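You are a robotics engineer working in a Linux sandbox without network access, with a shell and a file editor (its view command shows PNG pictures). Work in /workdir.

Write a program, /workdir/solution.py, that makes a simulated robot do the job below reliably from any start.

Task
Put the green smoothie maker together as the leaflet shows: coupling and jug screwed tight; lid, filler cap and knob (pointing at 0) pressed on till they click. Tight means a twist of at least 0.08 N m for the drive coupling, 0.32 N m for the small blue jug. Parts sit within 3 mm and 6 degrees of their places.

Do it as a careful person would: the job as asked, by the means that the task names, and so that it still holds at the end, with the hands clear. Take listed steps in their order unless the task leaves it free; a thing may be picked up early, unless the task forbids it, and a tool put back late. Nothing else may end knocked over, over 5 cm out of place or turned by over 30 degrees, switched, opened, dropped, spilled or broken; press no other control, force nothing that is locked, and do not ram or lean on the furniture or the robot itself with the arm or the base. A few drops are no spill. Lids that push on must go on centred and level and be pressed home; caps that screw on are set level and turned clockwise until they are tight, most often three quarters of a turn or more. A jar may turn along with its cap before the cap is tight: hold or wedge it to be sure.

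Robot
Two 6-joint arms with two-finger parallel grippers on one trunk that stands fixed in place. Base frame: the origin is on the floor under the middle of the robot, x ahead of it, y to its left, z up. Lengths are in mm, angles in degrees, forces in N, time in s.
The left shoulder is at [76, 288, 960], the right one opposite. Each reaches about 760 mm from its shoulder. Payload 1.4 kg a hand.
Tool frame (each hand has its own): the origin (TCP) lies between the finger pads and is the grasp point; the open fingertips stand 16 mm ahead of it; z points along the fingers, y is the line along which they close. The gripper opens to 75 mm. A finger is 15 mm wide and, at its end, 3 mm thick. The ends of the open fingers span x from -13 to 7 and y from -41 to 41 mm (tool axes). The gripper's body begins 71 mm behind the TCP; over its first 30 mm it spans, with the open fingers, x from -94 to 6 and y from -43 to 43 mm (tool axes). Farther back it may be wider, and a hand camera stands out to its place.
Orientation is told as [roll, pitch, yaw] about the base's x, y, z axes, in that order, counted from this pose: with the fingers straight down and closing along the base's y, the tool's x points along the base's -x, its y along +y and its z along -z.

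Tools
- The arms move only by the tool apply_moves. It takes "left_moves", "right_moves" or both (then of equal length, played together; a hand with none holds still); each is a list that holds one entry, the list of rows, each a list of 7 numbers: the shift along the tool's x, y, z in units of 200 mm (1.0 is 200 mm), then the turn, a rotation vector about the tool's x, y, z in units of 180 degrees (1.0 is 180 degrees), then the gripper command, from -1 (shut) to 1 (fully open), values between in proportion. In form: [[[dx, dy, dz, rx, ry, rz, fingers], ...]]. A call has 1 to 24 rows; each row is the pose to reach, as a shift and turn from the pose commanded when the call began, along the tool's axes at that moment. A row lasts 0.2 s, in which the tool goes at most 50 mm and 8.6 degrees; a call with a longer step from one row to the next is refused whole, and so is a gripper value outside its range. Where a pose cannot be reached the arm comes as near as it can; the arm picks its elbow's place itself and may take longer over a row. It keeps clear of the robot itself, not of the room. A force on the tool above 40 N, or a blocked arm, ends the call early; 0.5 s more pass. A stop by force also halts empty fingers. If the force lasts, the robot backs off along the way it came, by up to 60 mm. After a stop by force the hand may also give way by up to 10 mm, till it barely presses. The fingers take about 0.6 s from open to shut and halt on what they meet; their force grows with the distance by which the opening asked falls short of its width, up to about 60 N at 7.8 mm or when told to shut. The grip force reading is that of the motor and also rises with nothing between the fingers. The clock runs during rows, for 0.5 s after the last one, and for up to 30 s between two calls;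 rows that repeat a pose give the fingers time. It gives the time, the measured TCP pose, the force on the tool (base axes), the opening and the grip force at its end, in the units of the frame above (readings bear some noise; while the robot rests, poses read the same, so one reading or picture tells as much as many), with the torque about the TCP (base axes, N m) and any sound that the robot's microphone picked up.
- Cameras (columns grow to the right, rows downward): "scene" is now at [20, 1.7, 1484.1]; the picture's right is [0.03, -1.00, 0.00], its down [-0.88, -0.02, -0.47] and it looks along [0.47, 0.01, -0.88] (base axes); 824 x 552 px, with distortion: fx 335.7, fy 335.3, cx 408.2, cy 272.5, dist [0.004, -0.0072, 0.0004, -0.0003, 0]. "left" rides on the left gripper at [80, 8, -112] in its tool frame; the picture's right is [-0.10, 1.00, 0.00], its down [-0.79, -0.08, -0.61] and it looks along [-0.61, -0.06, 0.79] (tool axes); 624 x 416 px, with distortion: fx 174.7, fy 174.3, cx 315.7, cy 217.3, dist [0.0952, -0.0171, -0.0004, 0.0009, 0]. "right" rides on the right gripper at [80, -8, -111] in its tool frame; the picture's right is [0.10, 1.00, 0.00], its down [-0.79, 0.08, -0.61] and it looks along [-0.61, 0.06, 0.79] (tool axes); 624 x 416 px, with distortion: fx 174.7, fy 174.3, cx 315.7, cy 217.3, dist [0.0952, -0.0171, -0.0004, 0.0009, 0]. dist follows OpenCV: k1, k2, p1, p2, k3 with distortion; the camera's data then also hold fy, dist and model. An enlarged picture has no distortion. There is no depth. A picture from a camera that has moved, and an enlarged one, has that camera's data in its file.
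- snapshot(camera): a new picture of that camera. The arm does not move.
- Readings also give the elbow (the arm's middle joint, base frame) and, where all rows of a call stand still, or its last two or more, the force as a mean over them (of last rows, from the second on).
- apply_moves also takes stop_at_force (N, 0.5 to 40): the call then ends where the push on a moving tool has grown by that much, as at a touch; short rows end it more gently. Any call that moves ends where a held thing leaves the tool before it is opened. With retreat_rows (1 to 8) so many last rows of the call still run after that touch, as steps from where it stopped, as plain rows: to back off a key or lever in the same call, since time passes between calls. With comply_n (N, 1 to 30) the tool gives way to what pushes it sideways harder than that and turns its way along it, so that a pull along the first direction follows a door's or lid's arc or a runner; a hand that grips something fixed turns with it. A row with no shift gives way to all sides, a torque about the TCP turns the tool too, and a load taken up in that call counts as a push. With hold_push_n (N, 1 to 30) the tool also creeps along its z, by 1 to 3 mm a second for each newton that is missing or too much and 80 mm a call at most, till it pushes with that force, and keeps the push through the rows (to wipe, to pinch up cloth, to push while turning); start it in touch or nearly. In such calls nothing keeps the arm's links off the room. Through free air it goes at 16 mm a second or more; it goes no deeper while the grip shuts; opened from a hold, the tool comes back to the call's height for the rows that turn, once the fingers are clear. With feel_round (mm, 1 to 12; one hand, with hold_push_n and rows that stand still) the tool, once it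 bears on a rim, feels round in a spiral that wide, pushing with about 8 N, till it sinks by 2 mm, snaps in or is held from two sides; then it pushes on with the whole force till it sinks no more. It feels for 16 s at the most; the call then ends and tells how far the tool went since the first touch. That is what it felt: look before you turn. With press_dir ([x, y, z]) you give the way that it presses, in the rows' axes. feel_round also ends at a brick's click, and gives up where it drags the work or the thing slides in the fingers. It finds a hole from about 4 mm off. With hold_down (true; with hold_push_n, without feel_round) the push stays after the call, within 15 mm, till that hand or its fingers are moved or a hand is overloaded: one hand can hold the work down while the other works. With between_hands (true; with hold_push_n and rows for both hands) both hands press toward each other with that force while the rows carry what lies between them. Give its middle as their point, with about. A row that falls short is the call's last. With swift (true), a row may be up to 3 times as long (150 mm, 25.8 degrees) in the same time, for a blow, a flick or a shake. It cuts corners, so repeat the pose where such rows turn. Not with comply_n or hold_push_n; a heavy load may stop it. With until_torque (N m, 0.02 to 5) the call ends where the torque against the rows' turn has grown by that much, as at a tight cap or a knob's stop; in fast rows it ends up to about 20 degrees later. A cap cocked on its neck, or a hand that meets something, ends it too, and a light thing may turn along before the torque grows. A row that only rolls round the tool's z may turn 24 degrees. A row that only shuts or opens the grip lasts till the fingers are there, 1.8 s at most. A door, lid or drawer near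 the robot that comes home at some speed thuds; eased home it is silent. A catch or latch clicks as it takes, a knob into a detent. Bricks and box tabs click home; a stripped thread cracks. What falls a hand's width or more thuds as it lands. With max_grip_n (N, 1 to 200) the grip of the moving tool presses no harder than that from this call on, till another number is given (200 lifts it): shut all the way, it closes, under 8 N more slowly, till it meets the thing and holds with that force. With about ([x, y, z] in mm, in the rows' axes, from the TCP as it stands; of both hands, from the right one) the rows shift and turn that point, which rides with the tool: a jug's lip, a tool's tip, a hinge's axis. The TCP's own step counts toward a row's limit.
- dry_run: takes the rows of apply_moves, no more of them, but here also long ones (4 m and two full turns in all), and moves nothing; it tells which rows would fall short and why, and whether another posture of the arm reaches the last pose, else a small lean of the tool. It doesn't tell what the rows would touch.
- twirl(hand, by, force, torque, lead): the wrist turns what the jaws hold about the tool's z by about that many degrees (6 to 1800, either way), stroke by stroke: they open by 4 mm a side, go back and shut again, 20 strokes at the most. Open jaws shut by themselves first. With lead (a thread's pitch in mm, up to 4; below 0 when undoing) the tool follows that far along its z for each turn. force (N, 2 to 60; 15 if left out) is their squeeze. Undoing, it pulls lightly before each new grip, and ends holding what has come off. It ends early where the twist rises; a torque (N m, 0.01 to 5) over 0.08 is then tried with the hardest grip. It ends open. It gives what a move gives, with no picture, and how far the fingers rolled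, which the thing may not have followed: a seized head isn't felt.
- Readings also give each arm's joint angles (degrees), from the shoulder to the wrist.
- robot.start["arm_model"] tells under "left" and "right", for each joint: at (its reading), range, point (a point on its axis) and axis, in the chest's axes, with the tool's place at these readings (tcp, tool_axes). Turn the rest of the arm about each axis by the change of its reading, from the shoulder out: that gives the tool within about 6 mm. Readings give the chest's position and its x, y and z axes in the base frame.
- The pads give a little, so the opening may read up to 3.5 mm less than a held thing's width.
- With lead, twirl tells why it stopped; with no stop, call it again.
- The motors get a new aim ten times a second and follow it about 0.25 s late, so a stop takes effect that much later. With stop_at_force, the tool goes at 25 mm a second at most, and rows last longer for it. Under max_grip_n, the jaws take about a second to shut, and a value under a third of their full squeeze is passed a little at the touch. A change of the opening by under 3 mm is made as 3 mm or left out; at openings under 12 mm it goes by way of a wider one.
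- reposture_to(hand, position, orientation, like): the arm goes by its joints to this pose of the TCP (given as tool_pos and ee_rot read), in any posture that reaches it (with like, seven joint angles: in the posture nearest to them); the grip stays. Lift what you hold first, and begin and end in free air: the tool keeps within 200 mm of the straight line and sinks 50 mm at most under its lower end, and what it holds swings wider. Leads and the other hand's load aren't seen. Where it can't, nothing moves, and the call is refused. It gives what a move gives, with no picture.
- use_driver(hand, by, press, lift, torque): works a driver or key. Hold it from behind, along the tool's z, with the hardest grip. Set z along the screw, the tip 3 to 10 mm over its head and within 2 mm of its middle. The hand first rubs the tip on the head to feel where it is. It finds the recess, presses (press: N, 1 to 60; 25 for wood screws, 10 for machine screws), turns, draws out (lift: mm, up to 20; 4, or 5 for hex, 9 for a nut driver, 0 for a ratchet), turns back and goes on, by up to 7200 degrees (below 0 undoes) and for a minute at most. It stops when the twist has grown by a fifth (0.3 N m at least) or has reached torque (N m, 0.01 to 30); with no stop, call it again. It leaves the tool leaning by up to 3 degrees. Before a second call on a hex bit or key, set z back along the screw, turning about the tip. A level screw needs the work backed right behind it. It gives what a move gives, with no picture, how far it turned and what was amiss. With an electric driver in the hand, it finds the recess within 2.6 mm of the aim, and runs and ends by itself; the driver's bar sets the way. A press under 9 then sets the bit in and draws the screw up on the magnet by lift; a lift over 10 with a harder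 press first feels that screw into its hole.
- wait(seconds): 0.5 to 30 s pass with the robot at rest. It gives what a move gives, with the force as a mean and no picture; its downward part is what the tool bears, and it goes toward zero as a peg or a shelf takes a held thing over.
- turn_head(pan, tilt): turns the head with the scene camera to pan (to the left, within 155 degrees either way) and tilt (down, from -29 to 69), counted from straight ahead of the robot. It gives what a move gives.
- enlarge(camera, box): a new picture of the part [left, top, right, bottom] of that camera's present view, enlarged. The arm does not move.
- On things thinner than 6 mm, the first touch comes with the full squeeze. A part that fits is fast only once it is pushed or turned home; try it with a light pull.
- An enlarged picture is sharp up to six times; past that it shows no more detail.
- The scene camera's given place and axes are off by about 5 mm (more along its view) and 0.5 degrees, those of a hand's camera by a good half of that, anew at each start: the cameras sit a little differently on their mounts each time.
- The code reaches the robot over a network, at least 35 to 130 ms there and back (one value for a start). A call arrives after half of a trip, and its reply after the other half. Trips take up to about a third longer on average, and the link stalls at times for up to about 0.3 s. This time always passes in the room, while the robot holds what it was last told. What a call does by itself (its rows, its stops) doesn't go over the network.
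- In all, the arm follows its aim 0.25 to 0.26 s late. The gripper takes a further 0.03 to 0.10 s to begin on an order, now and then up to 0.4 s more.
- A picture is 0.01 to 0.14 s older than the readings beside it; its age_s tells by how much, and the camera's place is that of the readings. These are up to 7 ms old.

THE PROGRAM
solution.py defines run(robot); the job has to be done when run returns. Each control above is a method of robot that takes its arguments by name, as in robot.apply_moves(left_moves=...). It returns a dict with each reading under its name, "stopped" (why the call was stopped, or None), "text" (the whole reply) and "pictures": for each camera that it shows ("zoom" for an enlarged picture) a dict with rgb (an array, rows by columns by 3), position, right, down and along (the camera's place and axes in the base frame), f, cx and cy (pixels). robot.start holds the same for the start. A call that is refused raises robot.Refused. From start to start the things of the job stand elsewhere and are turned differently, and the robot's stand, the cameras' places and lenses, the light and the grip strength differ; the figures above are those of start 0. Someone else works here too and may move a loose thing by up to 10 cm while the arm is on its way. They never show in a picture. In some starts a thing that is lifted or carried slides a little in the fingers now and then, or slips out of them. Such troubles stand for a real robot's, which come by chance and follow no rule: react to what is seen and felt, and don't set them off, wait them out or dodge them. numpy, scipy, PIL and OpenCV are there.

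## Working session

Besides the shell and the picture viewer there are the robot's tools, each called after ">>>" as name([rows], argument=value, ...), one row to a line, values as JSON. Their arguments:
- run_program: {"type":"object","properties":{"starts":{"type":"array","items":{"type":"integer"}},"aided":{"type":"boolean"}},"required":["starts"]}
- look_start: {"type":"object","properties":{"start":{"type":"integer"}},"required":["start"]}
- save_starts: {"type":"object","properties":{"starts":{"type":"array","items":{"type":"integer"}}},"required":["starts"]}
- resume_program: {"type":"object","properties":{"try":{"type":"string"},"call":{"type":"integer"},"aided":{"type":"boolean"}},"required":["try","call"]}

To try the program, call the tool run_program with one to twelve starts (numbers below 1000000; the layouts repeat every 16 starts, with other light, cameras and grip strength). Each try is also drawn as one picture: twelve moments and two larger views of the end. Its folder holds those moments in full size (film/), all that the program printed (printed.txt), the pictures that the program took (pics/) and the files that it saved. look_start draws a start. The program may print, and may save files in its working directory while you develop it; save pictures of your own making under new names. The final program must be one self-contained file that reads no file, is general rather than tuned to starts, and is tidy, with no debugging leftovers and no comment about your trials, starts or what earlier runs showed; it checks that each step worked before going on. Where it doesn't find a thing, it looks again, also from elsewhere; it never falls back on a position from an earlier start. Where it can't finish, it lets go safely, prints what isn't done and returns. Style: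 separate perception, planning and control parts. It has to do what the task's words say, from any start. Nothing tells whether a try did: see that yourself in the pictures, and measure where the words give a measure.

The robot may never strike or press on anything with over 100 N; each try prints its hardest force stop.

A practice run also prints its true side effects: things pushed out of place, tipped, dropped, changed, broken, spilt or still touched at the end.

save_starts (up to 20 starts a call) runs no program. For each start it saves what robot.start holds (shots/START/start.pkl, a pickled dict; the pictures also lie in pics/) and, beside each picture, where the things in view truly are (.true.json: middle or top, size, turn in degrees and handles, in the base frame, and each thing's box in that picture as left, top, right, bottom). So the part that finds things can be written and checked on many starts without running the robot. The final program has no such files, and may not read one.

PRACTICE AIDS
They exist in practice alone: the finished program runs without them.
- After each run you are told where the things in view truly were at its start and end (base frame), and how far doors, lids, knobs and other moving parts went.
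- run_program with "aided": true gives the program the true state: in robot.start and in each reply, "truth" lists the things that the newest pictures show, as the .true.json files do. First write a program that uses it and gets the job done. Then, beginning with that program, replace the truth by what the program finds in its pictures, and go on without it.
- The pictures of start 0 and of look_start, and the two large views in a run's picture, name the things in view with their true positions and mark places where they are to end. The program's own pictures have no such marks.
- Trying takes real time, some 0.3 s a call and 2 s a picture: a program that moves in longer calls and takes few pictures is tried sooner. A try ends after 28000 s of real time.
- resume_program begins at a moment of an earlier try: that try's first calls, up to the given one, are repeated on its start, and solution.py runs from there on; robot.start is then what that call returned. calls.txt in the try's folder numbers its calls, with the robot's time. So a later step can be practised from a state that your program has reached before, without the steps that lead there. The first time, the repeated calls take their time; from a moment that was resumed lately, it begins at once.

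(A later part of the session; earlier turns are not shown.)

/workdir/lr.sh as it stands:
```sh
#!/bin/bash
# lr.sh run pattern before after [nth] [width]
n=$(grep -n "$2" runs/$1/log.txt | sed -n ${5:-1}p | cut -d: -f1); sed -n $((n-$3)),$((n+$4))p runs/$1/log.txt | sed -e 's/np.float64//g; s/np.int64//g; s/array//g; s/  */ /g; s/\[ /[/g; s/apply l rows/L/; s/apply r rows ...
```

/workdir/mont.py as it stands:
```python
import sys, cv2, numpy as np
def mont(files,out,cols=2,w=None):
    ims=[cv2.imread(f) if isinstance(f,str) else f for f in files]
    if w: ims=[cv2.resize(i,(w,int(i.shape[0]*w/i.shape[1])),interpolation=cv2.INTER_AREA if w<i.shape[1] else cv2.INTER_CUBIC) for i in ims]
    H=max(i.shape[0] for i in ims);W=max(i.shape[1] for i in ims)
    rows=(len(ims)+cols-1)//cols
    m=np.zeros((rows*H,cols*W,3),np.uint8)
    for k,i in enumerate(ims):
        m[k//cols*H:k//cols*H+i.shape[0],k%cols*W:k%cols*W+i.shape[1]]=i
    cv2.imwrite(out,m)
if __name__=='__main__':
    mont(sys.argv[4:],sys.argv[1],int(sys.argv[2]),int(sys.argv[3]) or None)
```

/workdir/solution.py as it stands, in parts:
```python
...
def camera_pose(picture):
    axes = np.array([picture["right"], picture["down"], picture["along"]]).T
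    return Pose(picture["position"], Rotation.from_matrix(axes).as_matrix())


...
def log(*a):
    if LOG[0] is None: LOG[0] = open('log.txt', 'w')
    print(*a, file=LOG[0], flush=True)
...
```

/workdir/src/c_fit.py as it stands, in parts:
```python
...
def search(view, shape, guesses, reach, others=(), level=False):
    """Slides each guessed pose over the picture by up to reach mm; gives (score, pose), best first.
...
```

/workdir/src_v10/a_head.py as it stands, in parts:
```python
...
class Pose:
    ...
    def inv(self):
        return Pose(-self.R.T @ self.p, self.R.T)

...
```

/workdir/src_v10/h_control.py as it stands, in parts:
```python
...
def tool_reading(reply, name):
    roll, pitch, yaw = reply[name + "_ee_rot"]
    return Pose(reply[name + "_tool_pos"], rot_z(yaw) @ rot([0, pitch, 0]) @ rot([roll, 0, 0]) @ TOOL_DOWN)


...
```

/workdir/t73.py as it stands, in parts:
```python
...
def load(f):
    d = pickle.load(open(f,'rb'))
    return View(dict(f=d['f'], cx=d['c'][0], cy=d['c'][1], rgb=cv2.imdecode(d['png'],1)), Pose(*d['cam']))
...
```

```bash
cd /workdir && f=$(ls runs/050_start224/dbg/*_knob.jpg | sed -n '1p;2p;3p;4p'); python3 mont.py /tmp/m.png 3 420 $f runs/050_start224/pics/090_left.png runs/050_start224/film/04*; sed -n '196,206p' runs/050_start224/log.txt | cut -c1-200; grep -c "rows 1 " runs/050_start224/log.txt; python3 - <<'E'
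import json, glob, numpy as np, re
import solution as S
for run in ('050_start224','050_start223','050_start229','050_start220','050_start225'):
    for side in ('left','right'):
        j=json.load(open(f'runs/{run}/pics/000_{side}.json')); print(run, side, j['position'], j['age_s'])
E
sed -n '/^def camera_pose/,/^def \|^class /p' src/*.py | head
```

```text
plan stop knob [248. 198. 744.] 1.9981983654764996 (np.int64(0), np.int64(-15), 0) -70
plan stop knob [248. 222. 744.] 1.9847786547056399 (np.int64(0), np.int64(-15), 0) -75
plan stop knob [272. 198. 744.] 2.0149876042601944 (np.int64(0), np.int64(-15), 0) -40
plan stop knob [ 464. -114.  744.] -7.94561184783283 (np.int64(5), np.int64(-20), 0) -170
  #212 t180.4 apply  l rows 19 p[182.5 154.7 806.6] F[-0.1  0.5 -0.5] T[0.05, 0.0, -0.03] w44.1/0 
look knob [179.9 159.2 742.6] yaw 64.0 tilt 0.1 q 0.40 moved [-0.4 -0.9 -1.4] true knob [183. 162. 744.] yaw 65.0 tilt 0
  #214 t182.1 apply  l rows 3 p[182.4 154.7 806.6] F[0.8 0.7 0.1] T[0.03, 0.04, -0.05] w44.1/0 
look knob [179.8 159.2 742.9] yaw 63.7 tilt 0.1 q 0.36 moved [-0.5 -0.9 -1.1] true knob [183. 162. 744.] yaw 65.0 tilt 0
TROUBLE knob the knob is not where it was
  #216 t184.0 apply  l rows 3 p[183.3 153.4 831.8] F[ 0.2  0.1 -1.1] T[0.0, -0.01, -0.02] w44.1/0 
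  #217 t185.2 apply  l rows 3 p[184.7 153.  857.5] F[ 0.  -1.  -0.9] T[0.02, -0.07, 0.03] w44.1/0 
31
050_start224 left [221.6, 155.8, 1100.1] 0.026
050_start224 right [189.4, -464.2, 1101.0] 0.05
050_start223 left [227.6, 135.1, 1104.0] 0.039
050_start223 right [220.6, -147.0, 1105.8] 0.05
050_start229 left [204.5, 438.2, 1102.0] 0.024
050_start229 right [235.1, -244.3, 1102.3] 0.047
050_start220 left [252.6, 223.5, 1102.1] 0.04
050_start220 right [232.6, -126.6, 1102.4] 0.037
050_start225 left [175.7, 478.6, 1099.8] 0.019
050_start225 right [187.7, -458.9, 1099.9] 0.038
def camera_pose(picture):
    axes = np.array([picture["right"], picture["down"], picture["along"]]).T
    return Pose(picture["position"], Rotation.from_matrix(axes).as_matrix())


class View:
```

View /tmp/m.png

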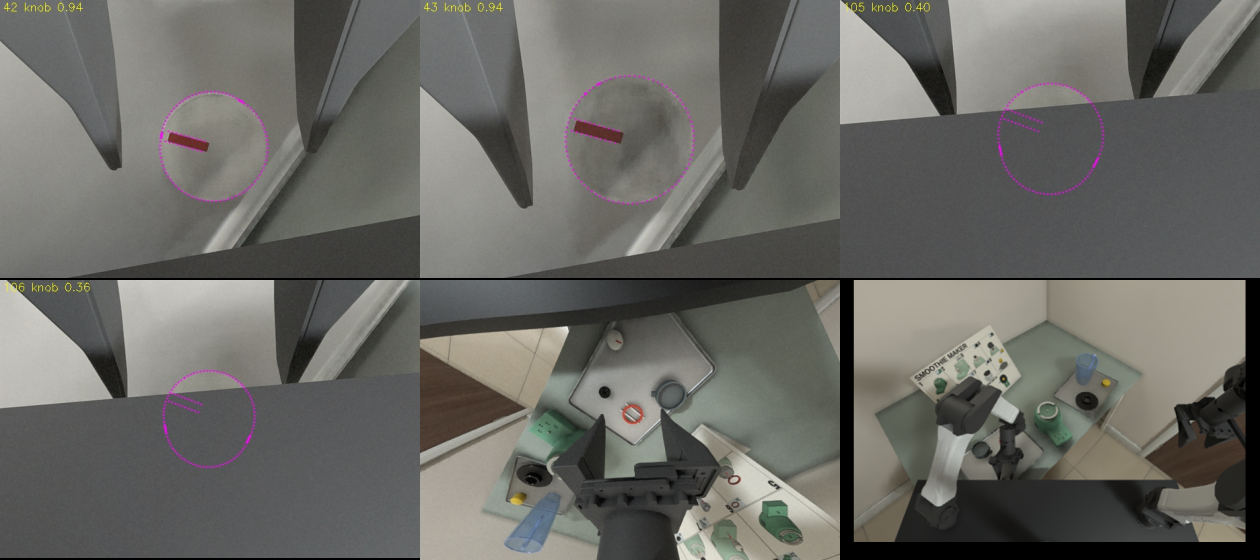

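```bash
cd /workdir && cat > t79.py <<'E'
import json, glob, numpy as np, re, sys
import solution as S
np.set_printoptions(precision=2, suppress=True, linewidth=200)
def pairs(run):
    calls=[l.split() for l in open(f'{run}/calls.txt')]
    zooms=sorted(glob.glob(f'{run}/pics/*_zoom.json'), key=lambda f:int(f.split('/')[-1].split('_')[0]))
    nums=[int(c[0]) for c in calls if c[-1]=='enlarge']
    rd={}
    for l in open(f'{run}/log.txt'):
        m=re.match(r'\s+#(\d+) t\S+ apply.* ([lr]) rows \d+ p\[([^\]]+)\]', l)
        if m: rd[int(m[1])]=(m[2], np.array(m[3].split(),float))
    out={'l':[], 'r':[]}
    for n,f in zip(nums,zooms):
        if n-1 in rd:
            j=json.load(open(f)); side,p=rd[n-1]
            if j['position'][2]<1300: out[side].append((p,S.camera_pose(j),n))
    return out
if __name__=='__main__':
  for run in sys.argv[1:]:
    P=pairs(run)
    for side,name,sg in (('l','left',1),('r','right',-1)):
        if len(P[side])<10: continue
        # camera frame -> nominal tool frame
        right=np.array([-0.10*sg,1,0]); down=np.array([-0.79,-0.08*sg,-0.61]); along=np.array([-0.61,-0.06*sg,0.79])
        Rm=S.Rotation.from_matrix(np.array([right,down,along]).T).as_matrix()
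        A=np.vstack([np.hstack([c.R@Rm.T,np.eye(3)]) for p,c,n in P[side]]); b=np.concatenate([c.p-p for p,c,n in P[side]])
        w=np.ones(len(b))
        for it in range(10):
            x=np.linalg.lstsq(A*w[:,None],b*w,rcond=None)[0]; r=b-A@x; w=1/np.sqrt(1+(r/0.15)**2)
        e=np.linalg.norm(r.reshape(-1,3),axis=1)
        print(run[5:],side,len(e),'mount',x[:3],'shift',x[3:],'res median %.2f p90 %.2f'%(np.median(e),np.percentile(e,90)))
E
python3 t79.py runs/050_start* runs/044_start21*
```

```text
050_start220 l 79 mount [  79.89    8.03 -111.59] shift [ 0.14  0.41 -0.07] res median 0.27 p90 0.45
050_start220 r 42 mount [  79.9    -7.72 -111.9 ] shift [0.99 0.97 0.12] res median 0.29 p90 0.47
050_start223 l 91 mount [  79.98    7.9  -111.56] shift [-0.33 -0.31 -0.13] res median 0.27 p90 0.41
050_start223 r 29 mount [  80.25   -7.84 -111.5 ] shift [-1.02 -0.71  0.5 ] res median 0.27 p90 0.56
050_start224 l 36 mount [  78.24    7.91 -109.56] shift [ 0.22 -0.41 -0.12] res median 0.17 p90 0.42
050_start225 l 76 mount [  80.04    7.72 -111.56] shift [-0.44 -0.39 -0.2 ] res median 0.26 p90 0.47
050_start225 r 40 mount [  80.23   -8.05 -111.24] shift [-1.29 -0.6   0.58] res median 0.28 p90 0.50
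050_start229 l 95 mount [  79.98    7.92 -111.47] shift [-0.43 -0.18 -0.14] res median 0.29 p90 0.53
050_start229 r 40 mount [  79.66   -7.99 -111.91] shift [-1.3  -0.01 -0.33] res median 0.26 p90 0.48
044_start210 l 62 mount [  79.93    7.98 -111.44] shift [0.22 0.28 0.14] res median 0.24 p90 0.48
044_start210 r 41 mount [  79.93   -7.78 -111.73] shift [ 0.77  0.79 -0.03] res median 0.24 p90 0.52
044_start211 l 93 mount [  80.      7.9  -111.43] shift [ 0.36 -0.01  0.06] res median 0.29 p90 0.52
044_start211 r 25 mount [  80.1    -7.71 -111.22] shift [ 0.96 -0.67  0.51] res median 0.31 p90 0.48
044_start212 l 82 mount [  79.83    7.87 -111.75] shift [-0.38  0.18 -0.15] res median 0.28 p90 0.65
044_start212 r 48 mount [  79.81   -7.95 -111.89] shift [-0.95  0.85  0.11] res median 0.28 p90 0.45
044_start213 l 102 mount [  79.79    8.02 -111.61] shift [ 0.31  0.05 -0.17] res median 0.28 p90 0.67
044_start213 r 42 mount [  80.22   -7.86 -111.36] shift [ 1.05 -0.36  0.59] res median 0.27 p90 0.60
044_start214 l 84 mount [  79.7     8.11 -111.94] shift [ 0.41 -0.23 -0.48] res median 0.30 p90 0.62
044_start214 r 40 mount [  79.58   -7.74 -112.  ] shift [ 0.93 -0.78 -0.37] res median 0.25 p90 0.53
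044_start215 l 62 mount [  79.73    8.02 -111.86] shift [ 0.26 -0.27 -0.4 ] res median 0.28 p90 0.58
044_start215 r 12 mount [  80.     -7.78 -111.34] shift [ 0.25 -1.11  0.52] res median 0.19 p90 0.28
044_start216 l 63 mount [  79.89    7.92 -111.74] shift [-0.2   0.36 -0.19] res median 0.26 p90 0.38
044_start216 r 47 mount [  79.84   -7.87 -111.63] shift [-0.34  1.2   0.22] res median 0.29 p90 0.51
044_start217 l 64 mount [  79.98    7.94 -111.68] shift [ 0.23 -0.45 -0.11] res median 0.27 p90 0.42
044_start217 r 43 mount [  80.17   -7.94 -111.29] shift [-0.01 -1.19  0.65] res median 0.28 p90 0.50
044_start218 l 70 mount [  79.89    7.94 -111.54] shift [-0.48  0.07 -0.08] res median 0.27 p90 0.57
044_start218 r 45 mount [  80.08   -7.93 -111.65] shift [-0.64  0.87  0.22] res median 0.25 p90 0.55
044_start219 l 74 mount [  79.97    8.14 -111.6 ] shift [ 0.42 -0.02 -0.17] res median 0.26 p90 0.69
044_start219 r 46 mount [  79.98   -7.75 -111.73] shift [ 1.51 -0.08  0.17] res median 0.32 p90 0.42
```

```bash
cd /workdir && python3 t79.py runs/036_start* runs/035_start* runs/031_start* runs/044_start20* 2>/dev/null | awk '{print}' | python3 -c "
import sys,re,numpy as np
for l in sys.stdin:
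    m=np.array(re.search(r'mount \[([^\]]+)\]',l)[1].split(),float); m[1]=abs(m[1])
    d=np.linalg.norm(m-[80,8,-111.5])
    if d>0.7: print(l.strip())
    else: print('.',end='')
"; echo; python3 - <<'E'
import pickle, numpy as np, solution as S
np.set_printoptions(precision=2, suppress=True, linewidth=200)
for s in range(16):
    st=pickle.load(open(f'shots/{s}/start.pkl','rb'))
    o=[]
    for h in ('left','right'):
        r=S.tool_reading(st,h); c=S.camera_pose(st['pictures'][h]); o.append((r.inv@c).p)
    print(s,*o)
print(st.keys()); print(st['text'][:1500])
E
```

```text
.........................035_start162 r 25 mount [  80.49   -7.97 -110.91] shift [-1.47  0.03  0.22] res median 0.23 p90 0.50
.....................................031_start155 r 13 mount [  79.65   -7.56 -112.14] shift [-0.86 -0.13 -0.19] res median 0.29 p90 0.58
.031_start156 r 58 mount [  79.51   -7.77 -112.03] shift [ 0.71 -0.69 -0.49] res median 0.28 p90 0.47
.....044_start209 r 42 mount [  80.45   -7.89 -110.91] shift [-1.06  0.44  1.08] res median 0.29 p90 0.64

0 [  80.06    8.17 -111.62] [  80.55   -6.81 -111.54]
1 [  79.66    7.92 -111.54] [  78.98   -8.19 -111.67]
2 [  79.85    7.42 -111.18] [  79.87   -9.28 -111.82]
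3 [  80.12    7.25 -111.53] [  81.08   -8.77 -111.64]
4 [  80.04    8.34 -111.14] [  80.1    -6.73 -111.78]
5 [  79.75    8.14 -111.47] [  79.08   -7.74 -112.  ]
6 [  79.74    7.95 -111.51] [  79.74   -8.55 -111.89]
7 [  79.6     8.02 -111.66] [  79.15   -8.01 -111.67]
8 [  80.48    7.83 -111.1 ] [  80.96   -7.52 -111.9 ]
9 [  79.58    7.58 -111.13] [  79.8    -8.72 -111.78]
10 [  80.6     7.68 -111.27] [  81.16   -8.21 -111.6 ]
11 [  79.65    7.48 -111.17] [  79.55   -8.6  -111.61]
12 [  80.49    7.5  -111.31] [  81.28   -7.85 -111.52]
13 [  80.05    7.61 -111.17] [  80.43   -9.14 -111.71]
14 [  79.64    7.54 -111.65] [  79.57   -8.88 -111.53]
15 [  79.54    7.94 -111.26] [  78.67   -7.95 -112.05]
dict_keys(['stopped', 'text', 'time', 'left_tool_pos', 'left_ee_rot', 'left_wrist_force', 'left_torque', 'left_grip_width', 'left_gripper_force', 'left_joint angles', 'left_elbow', 'right_tool_pos', 'right_ee_rot', 'right_wrist_force', 'right_torque', 'right_grip_width', 'right_gripper_force', 'right_joint angles', 'right_elbow', 'chest position', 'chest axes', 'head pan, tilt', 'pictures', 'arm_model'])
time: 0.0
left_tool_pos: [296.9, 156.6, 992.2]
left_ee_rot: [0.3, -0.5, -0.1]
left_wrist_force: [-0.4, -0.3, 0.0]
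left_torque: [0.0, 0.02, 0.01]
left_grip_width: 75.0
left_gripper_force: 0.1
left_joint angles: [27.3, 9.1, 0.0, 91.9, 78.7, 90.5, 27.2]
left_elbow: [115.2, 272.2, 1221.1]
right_tool_pos: [249.5, -103.9, 1022.8]
right_ee_rot: [-0.2, 0.9, 0.7]
right_wrist_force: [0.2, -0.6, -0.5]
right_torque: [0.01, 0.03, 0.01]
right_grip_width: 75.0
right_gripper_force: 0.1
right_joint angles: [39.9, 8.7, 0.0, 85.6, 86.5, 89.6, 39.2]
right_elbow: [106.1, -262.0, 1220.9]
chest position: [-0.1, 0.1, 960.0]
chest axes: [[1.0, -0.0002, 0.0], [0.0002, 1.0, 0.0], [0.0, 0.0, 1.0]]
head pan, tilt: [15.1, 62.5]
```

```bash
cd /workdir && python3 - <<'E'
from t79 import *
for run in ('runs/050_start224','runs/050_start223'):
  P=pairs(run)
  sg=1
  right=np.array([-0.10*sg,1,0]); down=np.array([-0.79,-0.08*sg,-0.61]); along=np.array([-0.61,-0.06*sg,0.79])
  Rm=S.Rotation.from_matrix(np.array([right,down,along]).T).as_matrix()
  for p,c,n in P['l'][:40:2 if '224' in run else 5]:
    R=c.R@Rm.T
    print(n,p,c.p-p-R@[80,8,-111.5], 'z', R[:,2])
E
cat runs/050_start224/pics/036_zoom.json; cat runs/050_start224/pics/038_zoom.json;  cat runs/050_start224/pics/042_zoom.json; sed -n 30,50p runs/050_start224/calls.txt
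```

```text
36 [397.7  45.5 936.6] [ 1.8  -2.11 -0.67] z [ 0.45 -0.34 -0.83]
40 [397.7  45.3 936.6] [ 1.79 -1.93 -0.76] z [ 0.45 -0.34 -0.82]
44 [397.7  45.2 936.6] [ 1.77 -1.95 -0.75] z [ 0.45 -0.34 -0.82]
49 [355.5  59.8 957.6] [ 1.92 -1.6  -1.24] z [ 0.24 -0.21 -0.95]
53 [355.5  59.6 957.7] [ 1.92 -1.53 -1.21] z [ 0.24 -0.21 -0.95]
58 [408.7 -15.  925.3] [ 2.78 -0.72 -0.91] z [ 0.52 -0.05 -0.85]
63 [446.7  28.1 926.6] [ 0.64 -2.92 -0.68] z [ 0.14 -0.54 -0.83]
67 [446.8  28.1 926.7] [ 0.68 -2.93 -0.75] z [ 0.14 -0.54 -0.83]
72 [448.6 -10.6 935.4] [ 2.06 -2.36  0.39] z [ 0.65 -0.55 -0.52]
102 [191.2 155.5 798.9] [ 0.39 -0.76 -2.71] z [-0.61  0.02 -0.79]
106 [191.  155.5 798.8] [ 0.44 -0.74 -2.61] z [-0.61  0.02 -0.79]
111 [176.9 155.5 781.4] [ 0.47 -0.6  -2.72] z [-0.61  0.02 -0.79]
213 [182.5 154.7 806.6] [ 1.39 -0.66 -2.43] z [-0.22 -0.05 -0.97]
267 [182.9 154.9 806.8] [ 1.66 -0.57 -2.37] z [-0.22 -0.05 -0.97]
321 [182.5 153.7 807.6] [ 1.5  -0.62 -2.27] z [-0.22 -0.05 -0.97]
375 [182.2 154.4 807.7] [ 1.5  -0.78 -2.63] z [-0.22 -0.05 -0.97]
429 [183.1 153.6 807. ] [ 1.56 -0.71 -2.56] z [-0.22 -0.05 -0.97]
483 [182.2 153.7 806.7] [ 1.46 -0.83 -2.39] z [-0.22 -0.05 -0.97]
31 [397.8  26.9 939.8] [-0.3  -0.65 -0.04] z [ 0.44 -0.36 -0.82]
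42 [235.3 191.2 806.2] [-0.55 -0.28 -0.27] z [ 0.13 -0.71 -0.69]
72 [229.6 169.3 789.1] [-0.13 -0.33 -0.12] z [-0.14 -0.04 -0.99]
96 [367.8 -73.9 883.1] [-0.38 -0.09  0.1 ] z [ 0.4   0.11 -0.91]
136 [360.2 -70.3 806.4] [-0.23 -0.28 -0.08] z [ 0.38  0.11 -0.92]
176 [361.4 -71.3 825.8] [-0.27 -0.44 -0.18] z [ 0.4   0.08 -0.91]
202 [279.4 108.  765. ] [-0.54 -0.4  -0.09] z [ 0.21 -0.2  -0.96]
221 [444.9 -18.1 879.5] [-0.7  -0.28 -0.26] z [ 0.17 -0.2  -0.96]
{"position": [289.4, 2.6, 978.6], "right": [-0.0244, 0.9997, -0.009], "down": [0.3824, 0.0177, 0.9239], "along": [0.9236, 0.0192, -0.3827], "f": 349.8, "cx": 425.2, "cy": 398.3, "age_s": 0.035}{"position": [349.3, -89.7, 922.1], "right": [-0.6381, 0.7683, -0.0512], "down": [-0.0672, 0.0107, 0.9977], "along": [0.767, 0.6401, 0.0448], "f": 189.7, "cx": 318.5, "cy": 214.9, "age_s": 0.054}{"position": [301.6, 127.8, 982.7], "right": [0.6664, 0.7435, 0.0548], "down": [0.1959, -0.2455, 0.9494], "along": [0.7194, -0.6221, -0.3093], "f": 598.3, "cx": 314.7, "cy": 227.7, "age_s": 0.043}30 30.7 s apply_moves
31 30.9 s enlarge
32 34.7 s apply_moves
33 34.9 s enlarge
34 40.3 s apply_moves
35 44.8 s apply_moves
36 44.9 s enlarge
37 45.8 s apply_moves
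38 46.1 s enlarge
39 46.9 s apply_moves
40 47.1 s enlarge
41 48.0 s apply_moves
42 48.1 s enlarge
43 49.0 s apply_moves
44 49.2 s enlarge
45 50.0 s apply_moves
46 50.2 s enlarge
47 51.1 s apply_moves
48 54.0 s apply_moves
49 54.2 s enlarge
50 55.0 s apply_moves
```

>>> save_starts(starts=[224])

```text
shots/224: start.pkl, pics/000_scene.true.json, pics/000_right.true.json, pics/000_left.true.json
```

```bash
cd /workdir && for r in 036_start176 044_start208 035_start160 031_start144; do echo == $r; grep -m1 -B8 "reach knob" runs/$r/log.txt | cut -c1-130; done; python3 - <<'E'
import pickle, numpy as np, solution as S
np.set_printoptions(precision=2, suppress=True, linewidth=200)
st=pickle.load(open('shots/224/start.pkl','rb'))
for h in ('left','right'):
    r=S.tool_reading(st,h); c=S.camera_pose(st['pictures'][h]); print((r.inv@c).p)
E
```

```text
== 036_start176
look knob [177.9 160.5 748.9] yaw 64.5 tilt 0.6 q 0.94 127 moved [ 0.2 -0.  -0.1] true knob [183. 162. 744.] yaw 65.0 tilt 0
  #78 t89.7 apply  l rows 3 p[179.9 155.2 769.1] F[-0.8  1.2  5.9] T[-0.22, -0.51, 0.11] w44.0/0 
  #79 t90.5 apply  l rows 1 p[179.7 155.1 769.4] F[-0.9  1.2  8.3] T[-0.25, -0.75, 0.09] w44.0/0 
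  #80 t91.3 apply  l rows 1 p[179.1 154.4 769.8] F[ 0.5  2.6 13.2] T[-0.44, -1.31, 0.31] w43.7/0 
  #81 t92.1 apply  l rows 1 p[180.1 154.8 769.5] F[ 0.5  2.1 18.6] T[-0.56, -1.95, 0.26] w43.7/0 
  #82 t92.8 apply  l rows 1 p[179.5 152.9 770. ] F[ 3.   4.7 24.9] T[-0.77, -2.54, 0.39] w43.7/0 
  #83 t93.6 apply  l rows 1 p[178.7 153.7 769.4] F[ 2.7  2.9 29. ] T[-0.92, -2.97, 0.45] w43.7/0 
  #84 t94.4 apply  l rows 1 p[178.7 153.8 775.6] F[-0.1  0.8  2.1] T[-0.05, -0.11, -0.02] w44.0/0 
reach knob [-0.7 -1.8 17. ]
== 044_start208
  #71 t87.0 apply  l rows 16 p[190.8 159.5 800.9] F[-0.3  0.3  1.1] T[0.01, -0.01, 0.0] w43.9/0 
look knob [178.  160.1 749.3] yaw 64.7 tilt 0.1 q 0.86 127 moved [-3.1 -0.7  5.3] true knob [183. 162. 744.] yaw 65.0 tilt 0
  #73 t88.1 apply  l rows 1 p[177.1 158.8 783.2] F[ 0.3  0.  -1. ] T[0.03, 0.06, -0.02] w43.9/0 
look knob [178.1 159.8 747.3] yaw 65.8 tilt 0.1 q 0.85 103 moved [ 0.  -0.2 -2. ] true knob [183. 162. 744.] yaw 65.0 tilt 0
  #75 t89.7 apply  l rows 4 p[180.9 155.7 762.7] F[-0.9  1.2  0.5] T[0.03, 0.03, 0.0] w43.9/0 
  #76 t90.6 apply  l rows 1 p[181.  156.6 760.9] F[ 0.  -0.7  1.3] T[0.02, 0.02, 0.0] w43.9/0 
  #77 t91.4 apply  l rows 1 p[180.7 156.3 759.3] F[-0.3  0.   0. ] T[0.03, 0.0, -0.02] w43.9/0 
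  #78 t92.2 apply  l rows 1 p[181.  156.6 759.7] F[-0.3 -0.3  0.5] T[-0.02, -0.01, 0.01] w43.9/0 
reach knob [0.3 0.9 0.4]
== 035_start160
look knob [178.1 160.3 749.1] yaw 64.2 tilt 0.3 q 0.93 127 moved [-3.  -0.6  5.1] true knob [183. 162. 744.] yaw 65.0 tilt 0
  #95 t105.1 apply  l rows 1 p[180.7 157.1 783.2] F[ 1.  -0.1  0.4] T[0.01, 0.03, -0.05] w44.1/0 
look knob [177.6 160.  748. ] yaw 64.5 tilt 0.2 q 0.91 103 moved [-0.4 -0.3 -1.1] true knob [183. 162. 744.] yaw 65.0 tilt 0
  #97 t106.5 apply  l rows 3 p[177.8 156.4 763.4] F[-0.1  0.3  0.3] T[-0.03, 0.0, -0.03] w44.1/0 
  #98 t107.5 apply  l rows 1 p[177.7 156.3 760.9] F[-1.3  0.2  1.3] T[0.03, -0.01, 0.01] w44.1/0 
  #99 t108.4 apply  l rows 1 p[179.2 155.6 761. ] F[-0.8  0.2 -0.7] T[-0.01, -0.02, 0.01] w44.1/0 
  #100 t109.3 apply  l rows 1 p[179.2 155.1 760.6] F[0.2 0.9 0.2] T[-0.07, -0.1, 0.03] w44.1/0 
  #101 t110.1 apply  l rows 1 p[179.3 155.2 760.6] F[-0.5  0.3 -0.4] T[0.01, -0.02, 0.04] w44.1/0 
reach knob [-0.8  0.3  0.4]
== 031_start144
look knob [178.1 160.3 748.3] yaw 65.9 tilt 0.3 q 0.97 103 moved [ 0.1 -0.2 -1.7] true knob [183. 162. 744.] yaw 65.0 tilt 0
  #76 t90.6 apply  l rows 4 p[181.4 155.3 762.9] F[ 0.1 -0.3  0.6] T[0.08, 0.0, -0.02] w44.0/0 
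  #77 t91.3 apply  l rows 1 p[180.5 155.5 760.9] F[-1.1  0.   2.1] T[-0.04, -0.23, 0.04] w44.0/0 
  #78 t92.1 apply  l rows 1 p[180.5 155.5 760.8] F[-1.1  1.1  4.3] T[-0.14, -0.47, 0.07] w44.0/0 
  #79 t92.9 apply  l rows 1 p[180.3 155.1 760.9] F[-0.8  1.4  5.2] T[-0.18, -0.6, 0.19] w44.0/0 
  #80 t93.6 apply  l rows 1 p[180.3 154.5 760.9] F[-0.5  1.2  6.7] T[-0.2, -0.7, 0.27] w43.6/0 
  #81 t94.4 apply  l rows 1 p[180.7 155.2 760.8] F[-1.7  0.7  7.9] T[-0.24, -0.77, 0.13] w44.0/0 
  #82 t95.2 apply  l rows 1 p[180.7 155.4 762.2] F[-0.3  0.5  1.3] T[-0.02, -0.06, 0.0] w44.0/0 
reach knob [0.5 0.9 3.2]
[  78.07    7.65 -109.06]
[  79.64   -8.97 -111.41]
```

```bash
cd /workdir && ./lr.sh 050_start229 "TROUBLE ring" 34 0 1 170 | grep -v "^find"; grep -n "plan ring\|plan stop ring" runs/050_start229/log.txt | cut -c1-150; echo; ./lr.sh 050_start225 "TROUBLE knob" 26 0 1 170| grep -v "^find"; grep -n "plan knob\|plan stop knob" runs/050_start225/log.txt | cut -c1-150
```

```text
 #506 t544.6 L 1 p[526.4 -55.4 873.9] F[-0.2 -0.5 -0.7] w3.1/60 
 #507 t545.5 L 1 p[526.1 -55.4 872.7] F[1. -0.3 0.6] w3.1/60 
 #508 t546.6 L 1 p[526. -55.8 869.1] F[1.3 -1.2 -0.4] w3.1/60 
 #509 t547.4 L 1 p[526.3 -55.4 868.6] F[0.6 -0.1 0.4] w3.1/60 
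 #510 t548.2 L 1 p[526.8 -55.3 868.1] F[0.3 0. 1.7] w3.1/60 
 #511 t549.0 L 1 p[526.7 -55.5 868.5] F[1. -0.9 1.4] w3.1/60 
 #512 t550.0 L 1 p[526.7 -55.5 868.3] F[-0.4 -0.8 0.4] w24.1/0 
 #513 t551.2 L 3 p[525.6 -54.3 885. ] F[0.3 0.9 0. ] w24.1/0 
look base [515.1 -99.9 739.9] yaw 179.0 tilt 0.1 q 0.89 moved [0.2 -0.7 0.6] true base [516.5 -96.6 740. ] yaw 179.0 tilt 0
look foot [515.8 -99.7 832.7] yaw 88.4 tilt 0.1 q 0.92 moved [0.7 0.1 0.5] true foot [517. -97. 832.] yaw 89.0 tilt 0
examine foot [-0.1 0.7 0.5] yaw 179.3 tilt 0.1 foot [517. -97. 832.] yaw 89.0 tilt 0 base [516.5 -96.6 740. ] yaw 179.0 tilt 0
DONE foot
plan ring 0.5530122301095171 ((-15), (40), 1) -118.35205794078223
 #516 t555.8 L 11 p[583.1 114.9 791.6] F[-0.1 -0.7 0.7] w16.0/0 
look ring [575.7 78.2 749.2] yaw -0.0 tilt 0.1 q 0.84 moved [-10.7 1.8 -1.8] true ring [578. 80. 752.] yaw -90.0 tilt 0
 #518 t557.0 L 1 p[583. 109.6 768.5] F[1.3 0.2 0.6] w16.0/0 
look ring [575.4 78.7 749.2] yaw -0.0 tilt 0.1 q 0.78 moved [-0.3 0.5 -0. ] true ring [578. 80. 752.] yaw -90.0 tilt 0
 #520 t558.2 L 2 p[582.7 109.5 758.9] F[1.4 0.4 0.2] w16.0/0 
 #521 t559.0 L 1 p[585.5 110.4 759. ] F[-1. 1. 0.2] w16.0/0 
 #522 t559.8 L 1 p[584.7 109.8 756. ] F[0.2 0.7 0.6] w16.0/0 
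 #523 t560.5 L 1 p[584.1 110.2 752.5] F[-1.2 1. 1.7] w16.0/0 
 #524 t561.4 L 1 p[583.2 110.2 752.2] F[0.3 0.1 -0.7] w16.0/0 
 #525 t562.2 L 1 p[583.5 110.1 752.1] F[-1.1 1. -0.1] w16.0/0 
 #526 t563.0 L 1 p[584.1 111.1 752.3] F[-1.3 0.5 0.3] w16.0/0 
reach ring [-0.5 1.1 -1.7]
 #527 t564.2 apply {'max_grip_n': 15} l rows 1 p[584.1 111. 752.5] F[0. -0.6 0.2] w7.0/17 
look ring [576. 80.5 749.7] yaw -0.0 tilt 0.6 q 0.76 moved [0.6 1.7 0.5] true ring [579. 82. 752.] yaw -90.0 tilt 1
 #529 t565.6 L 3 p[582.7 111.9 774.6] F[-0.1 -0.4 -0.9] w7.0/17 
held ring [574.6 81. 771.4] yaw -0.0 tilt 0.6 q 0.77 moved [-0.1 0. 0. ] true ring [577. 83. 773.] yaw -90.0 tilt 1
 #531 t570.2 L 18 p[536.2 -70.5 891.6] F[1.4 -0.1 0.8] w7.0/17 
 #533 t571.0 L 1 p[537.1 -71.2 890.5] F[2.4 -2.7 0.5] w7.0/18 
look base [519.1 -101.8 736.9] yaw 178.8 tilt 0.3 q 0.95 moved [4. -1.9 -3. ] true base [516.5 -96.6 740. ] yaw 179.0 tilt 0
 #536 t572.1 L 1 p[536. -70.2 887.8] F[2. -1.2 0.4] w7.0/16 
held ring [512.7 -98.4 877.9] yaw -30.2 tilt 10.1 q 0.74 moved [0.2 -0.4 -0.1] true ring [506. -90. 868.] yaw -120.0 tilt 10
TROUBLE ring the seat of the ring is out of reach
706:plan ring 0.5530122301095171 (np.int64(-15), np.int64(40), 1) -118.35205794078223
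749:plan ring 0.16009683744475156 (np.int64(-15), np.int64(45), 1) -113.7574778224305

 #45 t60.3 L 1 p[602.1 62.2 841.6] F[0.2 -0.5 0.8] w32.5/0 
 #46 t61.4 L 3 p[602.5 62.1 864.6] F[3.1 -2.2 -0.3] w32.5/0 
 #47 t62.8 L 4 p[560.7 22.2 903.9] F[1. 0. -0.8] w75.0/0 
look base [620.1 22.7 740.5] yaw 15.5 tilt 0.2 q 0.77 moved [7.4 -7.7 0.3] true base [616.4 21.4 740. ] yaw -143.0 tilt 0
cal [-0.2 0.4 -0.5 -2.8 2.7 -1.5 -0. 0. -0. -0. ] [618.9 21.8 740. ] yaw 14.7 tilt 0.0 [2.5 1.8 2.3 0.6]
 #49 t69.9 L 21 p[597.5 76.3 914.8] F[-1.8 0.2 -0.4] w75.0/0 
look base [619.4 21.4 738.7] yaw 14.4 tilt 0.2 q 0.60 moved [0.5 -0.4 -1.3] true base [616.4 21.4 740. ] yaw -143.0 tilt 0
 #51 t76.4 L 24 p[298.7 414.6 995.8] F[2.2 0.9 0.7] w75.0/0 
 #52 t77.6 L 3 p[236.7 422.2 999.5] F[1.1 1.6 -0.2] w75.0/0 
 #53 t82.9 R 24 p[558.8 -76.1 952. ] F[-2.6 -2.5 -0.7] w75.0/0 
 #54 t84.3 R 4 p[559.2 -9.5 941.5] F[-3. -2.5 -1.4] w75.0/0 
look base [620.9 30.2 746.3] yaw 36.9 tilt 2.0 q 0.94 moved [2. 8.4 6.3] true base [616.4 21.4 740. ] yaw -143.0 tilt 0
cal [-0.6 0. 0.3 1.5 -1.3 2.3 0. 0. 0. 0.6] [622.2 20.4 740. ] yaw 33.5 tilt 0.0 [0.4]
 #57 t87.2 R 4 p[503.1 -39. 955.4] F[2.2 1.8 1. ] w75.0/0 
look base [623.6 16.7 740.4] yaw 34.1 tilt 0.3 q 0.93 moved [1.4 -3.7 0.4] true base [616.4 21.4 740. ] yaw -143.0 tilt 0
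cal [-0.7 -0.1 0.3 1.6 -0. 0.4 -0. 0.1 0. 0.5] [620.5 21.5 740. ] yaw 35.9 tilt 0.0 [0.4 0.5]
 #59 t90.3 R 11 p[596.5 -33.1 927.5] F[-2.8 -0.5 -0.3] w75.0/0 
look base [620.6 22.4 738.1] yaw 36.0 tilt 0.1 q 0.75 moved [0.1 0.9 -1.9] true base [616.4 21.4 740. ] yaw -143.0 tilt 0
cal [-0.7 -0.2 0.7 1.4 0.4 0.2 0.1 0.1 -0. 1. ] [620.5 22.3 740. ] yaw 36.2 tilt 0.0 [0.6 1. 1.2]
 #61 t96.1 R 21 p[555.2 41.5 922.1] F[3.1 1.9 0.2] w75.0/0 
look base [620.7 22.2 742.6] yaw 35.9 tilt 0.2 q 0.71 moved [0.2 -0.1 2.6] true base [616.4 21.4 740. ] yaw -143.0 tilt 0
 #63 t100.0 R 11 p[613.2 25.3 924.5] F[-1.1 0.2 -0.6] w75.0/0 
look base [621.1 23.2 741.6] yaw 36.1 tilt 0.3 q 0.90 moved [0.6 0.9 1.6] true base [616.4 21.4 740. ] yaw -143.0 tilt 0
cal [-0.7 0. 1.2 0.8 0.5 0. 0.2 -0. -0. 1.4] [621.5 22.7 740. ] yaw 36.3 tilt 0.0 [0.7 0.8 1.6 1.7]
 #65 t105.6 R 24 p[399.7 -404.1 980.9] F[1.5 -0.8 1.3] w75.0/0 
 #66 t108.0 R 9 p[229. -438.3 1001.2] F[0.3 -0.5 -0.5] w75.0/0 
TROUBLE knob the seat of the knob is out of reach
108:plan knob 1.5371086016637239 (np.int64(40), np.int64(25), 0) 1.7008222423154677
```

```bash
cd /workdir && sed -n '1,62p' runs/050_start225/log.txt | grep -v "^find [jlcrfk]" | cut -c1-180; sed -n '88,108p' runs/050_start225/log.txt | grep -v "^find [jlcrfk]"| cut -c1-180; python3 mont.py /tmp/m.png 3 420 runs/050_start225/dbg/001_*.jpg $(ls runs/050_start225/dbg/*_base.jpg | sed -n '1p;2p;6p;9p;10p')
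```

```text
  #1 t1.4 apply  l rows 4 p[ 229.6  428.6 1002. ] F[1.2 0.3 1.3] T[0.0, -0.01, -0.02] w75.0/0 
  #2 t2.7 apply  r rows 4 p[ 229.8 -430.1 1000.4] F[0.6 0.  1. ] T[-0.03, -0.02, -0.01] w75.0/0 
  #3 t3.8 turn_ {'pan': 0, 'tilt': 57} 
find base [566.  -3.] [636.6   0.9 737.7] yaw -2.7 tilt 1.0 q 0.56 true base [644.4  -4.5 740. ] yaw -176.0 tilt 0
lanes ring [(3, 15)]
  #17 t15.7 apply  l rows 24 p[575.2  72.  949.2] F[ 3.2 -0.3  0.6] T[0.01, 0.04, -0.06] w75.0/0 
  #18 t16.8 apply  l rows 3 p[572.7  31.1 939.3] F[-2.4  1.6 -1.6] T[0.03, -0.01, -0.01] w75.0/0 
look base [637.2  -1.  728.3] yaw -16.1 tilt 3.2 q 0.84 moved [  0.6  -1.9 -11.7] true base [644.4  -4.5 740. ] yaw -176.0 tilt 0
cal [ 0.3 -0.5 -0.5 -1.8  1.9 -0.5 -0.  -0.  -0.  -0.1] [648.6  -2.4 740. ] yaw -14.2 tilt 0.0 [0.2]
  #21 t20.4 apply  l rows 4 p[528.4  61.7 948.6] F[ 2.1 -2.   0.9] T[-0.01, 0.01, 0.0] w75.0/0 
look base [645.8  -3.8 739.4] yaw -18.2 tilt 0.2 q 0.83 moved [-2.9 -1.4 -0.6] true base [644.4  -4.5 740. ] yaw -176.0 tilt 0
cal [ 0.2  0.1 -0.8 -2.2  3.  -2.2 -0.  -0.  -0.   0.2] [649.4  -0.7 740. ] yaw -14.3 tilt 0.0 [2.9 2.9]
  #23 t25.4 apply  l rows 11 p[588.3 -13.2 911.7] F[-1.9  1.1 -0.5] T[0.01, 0.03, -0.01] w75.0/0 
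look base [650.8  -2.1 741.5] yaw -10.2 tilt 0.6 q 0.76 moved [ 1.4 -1.4  1.5] true base [644.4  -4.5 740. ] yaw -176.0 tilt 0
cal [ 0.1  0.4 -0.7 -2.6  2.7 -1.8 -0.1  0.1 -0.   0.5] [649.4  -2.5 740. ] yaw -12.2 tilt 0.0 [1.1 4.9 3.4]
cal [ 0.1  0.  -0.7 -2.3  2.5 -1.4 -0.1  0.1 -0.  -0.1] [649.1  -2.1 740. ] yaw -11.4 tilt 0.0 [2.7 1.1]
  #25 t31.2 apply  l rows 21 p[625.6  60.  911.7] F[-1.5  0.4 -1.2] T[-0.03, -0.01, 0.04] w75.0/0 
look base [649.7  -3.6 739.9] yaw -13.0 tilt 0.2 q 0.64 moved [ 0.6 -1.5 -0.1] true base [644.4  -4.5 740. ] yaw -176.0 tilt 0
  #27 t35.0 apply  l rows 11 p[648.5   1.  913.6] F[ 0.8 -0.5 -1.2] T[0.02, 0.0, -0.04] w75.0/0 
look base [649.9  -2.5 741.1] yaw -14.3 tilt 0.1 q 0.83 moved [ 0.8 -0.4  1.1] true base [644.4  -4.5 740. ] yaw -176.0 tilt 0
cal [ 0.1  0.4 -0.5 -2.8  2.7 -1.6 -0.   0.1 -0.   0.2] [649.9  -2.5 740. ] yaw -11.5 tilt 0.0 [2.5 1.8 2.3]
  #29 t38.6 apply  l rows 6 p[606.5  -6.3 875.9] F[ 2.1 -1.4 -0.2] T[0.0, 0.02, 0.02] w31.8/0 
look base [649.3  -3.4 740.8] yaw -33.3 tilt 0.1 q 0.78 moved [-0.6 -0.9  0.8] true base [644.4  -4.5 740. ] yaw -176.0 tilt 0
  #31 t42.5 apply  l rows 5 p[605.4   3.1 881.2] F[-1.   0.8  0.4] T[0.01, 0.02, 0.04] w31.8/0 
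look base [649.5  -3.7 739.4] yaw -44.2 tilt 0.1 q 0.78 moved [ 0.1 -0.2 -1.4] true base [644.4  -4.5 740. ] yaw -176.0 tilt 0
  #33 t48.0 apply  l rows 12 p[638.3  43.2 868.1] F[ 0.3 -0.9 -0.3] T[0.03, -0.01, -0.05] w31.8/0 
look base [650.   -2.4 740.4] yaw -33.0 tilt 0.1 q 0.79 moved [0.6 1.3 1. ] true base [644.4  -4.5 740. ] yaw -176.0 tilt 0
  #35 t50.5 apply  l rows 1 p[655.5  41.8 861.6] F[-3.5  1.   0.1] T[-0.02, 0.01, 0.02] w31.8/0 
look base [649.7  -2.7 739.5] yaw -31.1 tilt 0.1 q 0.73 moved [-0.4 -0.3 -0.9] true base [644.4  -4.5 740. ] yaw -176.0 tilt 0
  #37 t51.9 apply  l rows 3 p[654.8  43.  842.3] F[ 0.2 -0.5  1.1] T[0.03, 0.03, -0.02] w31.8/0 
  #38 t52.7 apply  l rows 1 p[653.8  40.4 839.4] F[-3.5  2.  -0.4] T[0.02, 0.04, -0.02] w31.8/0 
  #39 t53.4 apply  l rows 1 p[655.8  41.2 839.3] F[-2.4  1.  -0.6] T[0.01, 0.04, -0.03] w31.8/0 
  #40 t54.2 apply  l rows 1 p[656.   41.8 840.1] F[ 0.1 -1.4  0. ] T[-0.04, -0.02, 0.01] w31.8/0 
reach base [-0.5 -0.2  0.7]
  #41 t55.1 apply {'max_grip_n': 200} l rows 1 p[655.7  40.7 839.7] F[-1.9  1.1 -0.6] T[-0.01, -0.16, -0.42] w9.6/57 
look base [649.9  -2.9 740.2] yaw -31.1 tilt 0.2 q 0.80 moved [ 0.3 -0.2  0.7] true base [644.4  -3.9 740. ] yaw -175.0 tilt 0
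  #43 t58.4 apply  l rows 12 p[599.2  61.3 839.7] F[4.2 1.8 2.6] T[-0.17, -0.06, -0.27] w9.4/57 
  #44 t59.3 apply  l rows 2 p[601.6  61.7 841. ] F[-0.9  2.  -2. ] T[-0.05, -0.05, -0.21] w9.4/57 
  #45 t60.3 apply  l rows 1 p[602.1  62.2 841.6] F[ 0.2 -0.5  0.8] T[-0.02, -0.03, 0.01] w32.5/0 
  #46 t61.4 apply  l rows 3 p[602.5  62.1 864.6] F[ 3.1 -2.2 -0.3] T[0.01, 0.07, 0.0] w32.5/0 
  #47 t62.8 apply  l rows 4 p[560.7  22.2 903.9] F[ 1.   0.  -0.8] T[0.03, -0.03, -0.03] w75.0/0 
look base [620.1  22.7 740.5] yaw 15.5 tilt 0.2 q 0.77 moved [ 7.4 -7.7  0.3] true base [616.4  21.4 740. ] yaw -143.0 tilt 0
cal [-0.2  0.4 -0.5 -2.8  2.7 -1.5 -0.   0.  -0.  -0. ] [618.9  21.8 740. ] yaw 14.7 tilt 0.0 [2.5 1.8 2.3 0.6]
  #49 t69.9 apply  l rows 21 p[597.5  76.3 914.8] F[-1.8  0.2 -0.4] T[0.03, -0.02, 0.06] w75.0/0 
look base [619.4  21.4 738.7] yaw 14.4 tilt 0.2 q 0.60 moved [ 0.5 -0.4 -1.3] true base [616.4  21.4 740. ] yaw -143.0 tilt 0
  #51 t76.4 apply  l rows 24 p[298.7 414.6 995.8] F[2.2 0.9 0.7] T[0.03, -0.02, 0.02] w75.0/0 
  #52 t77.6 apply  l rows 3 p[236.7 422.2 999.5] F[ 1.1  1.6 -0.2] T[-0.03, 0.01, -0.02] w75.0/0 
  #53 t82.9 apply  r rows 24 p[558.8 -76.1 952. ] F[-2.6 -2.5 -0.7] T[-0.02, 0.02, -0.02] w75.0/0 
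  #54 t84.3 apply  r rows 4 p[559.2  -9.5 941.5] F[-3.  -2.5 -1.4] T[0.03, -0.01, 0.01] w75.0/0 
look base [620.9  30.2 746.3] yaw 36.9 tilt 2.0 q 0.94 moved [2.  8.4 6.3] true base [616.4  21.4 740. ] yaw -143.0 tilt 0
cal [-0.6  0.   0.3  1.5 -1.3  2.3  0.   0.   0.   0.6] [622.2  20.4 740. ] yaw 33.5 tilt 0.0 [0.4]
  #57 t87.2 apply  r rows 4 p[503.1 -39.  955.4] F[2.2 1.8 1. ] T[0.01, 0.01, -0.04] w75.0/0 
look base [623.6  16.7 740.4] yaw 34.1 tilt 0.3 q 0.93 moved [ 1.4 -3.7  0.4] true base [616.4  21.4 740. ] yaw -143.0 tilt 0
cal [-0.7 -0.1  0.3  1.6 -0.   0.4 -0.   0.1  0.   0.5] [620.5  21.5 740. ] yaw 35.9 tilt 0.0 [0.4 0.5]
  #59 t90.3 apply  r rows 11 p[596.5 -33.1 927.5] F[-2.8 -0.5 -0.3] T[0.02, 0.0, -0.04] w75.0/0 
  #86 t126.2 apply  l rows 1 p[588.5  -1.1 861.6] F[ 1.2  0.1 -0.5] T[0.0, 0.03, -0.04] w31.9/0 
look base [619.6  20.2 740.8] yaw -142.8 tilt 0.1 q 0.91 moved [ 1.  -0.5  1.3] true base [616.4  21.4 740. ] yaw -143.0 tilt 0
  #88 t127.6 apply  l rows 3 p[589.1  -2.4 848.7] F[-0.2  0.5  0.1] T[0.01, 0.03, 0.02] w31.9/0 
  #89 t128.5 apply  l rows 1 p[589.5  -1.  843.8] F[-4.1  1.6 -1.2] T[0.04, -0.03, 0.05] w31.9/0 
  #90 t129.2 apply  l rows 1 p[591.9  -3.9 846.5] F[ 0.5 -0.7  0.1] T[0.0, -0.03, 0.04] w31.9/0 
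  #91 t129.9 apply  l rows 1 p[591.9  -2.  844.7] F[-1.8  0.  -0.5] T[-0.02, -0.01, 0.02] w31.9/0 
  #92 t130.7 apply  l rows 1 p[591.6  -2.7 844.5] F[-3.4  0.8  0.1] T[-0.02, -0.04, -0.02] w31.9/0 
reach base [ 0.3 -0.3 -0.5]
  #93 t131.7 apply {'max_grip_n': 200} l rows 1 p[592.8  -0.7 844.8] F[-1.3 -0.3  0.5] T[0.01, -0.04, 0.25] w9.6/57 
look base [618.   19.9 739.7] yaw -143.2 tilt 0.3 q 0.93 moved [-1.6 -0.3 -1.1] true base [616.4  21.4 740. ] yaw -143.0 tilt 0
  #95 t134.9 apply  l rows 12 p[471.4 -28.  843.2] F[6.5 3.5 2.6] T[-0.05, -0.09, -0.31] w9.4/57 
  #96 t135.8 apply  l rows 2 p[475.3 -26.5 843.5] F[-0.9  0.5 -0.3] T[-0.08, -0.12, -0.1] w9.4/57 
  #97 t136.8 apply  l rows 1 p[475.  -26.5 843.6] F[-0.7  1.  -0.7] T[0.02, -0.01, -0.02] w32.4/0 
  #98 t138.0 apply  l rows 3 p[475.5 -25.9 864.9] F[ 1.8 -2.  -0.8] T[0.0, -0.04, 0.03] w32.4/0 
  #99 t140.8 apply  l rows 11 p[453.2   1.3 913.5] F[-0.7  0.3  0.2] T[-0.01, 0.01, 0.0] w75.0/0 
look base [499.2  -2.2 739.6] yaw -137.2 tilt 0.3 q 0.96 moved [ 6.3 -1.2 -0.1] true base [497.   -1.8 740. ] yaw -137.0 tilt 0
cal [-0.2  0.6 -0.6 -2.8  2.8 -1.6 -0.   0.  -0.   0.2] [499.5  -2.6 740. ] yaw -137.2 tilt 0.0 [2.5 1.9 2.2 0.7 0.8]
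  #101 t146.4 apply  l rows 23 p[488.6  42.7 916.7] F[-0.9 -0.7  0.5] T[0.02, -0.01, 0.02] w75.0/0 
look base [499.   -2.5 738.9] yaw -137.4 tilt 0.3 q 0.97 moved [-0.5  0.1 -1.1] true base [497.   -1.8 740. ] yaw -137.0 tilt 0
cal [-0.2  0.8 -0.9 -2.8  2.6 -1.5 -0.1 -0.   0.   0.5] [499.  -3. 740.] yaw -137.3 tilt 0.0 [2.4 2.  2.3 0.7 1.  1.1]
plan knob 1.5371086016637239 (np.int64(40), np.int64(25), 0) 1.7008222423154677
```

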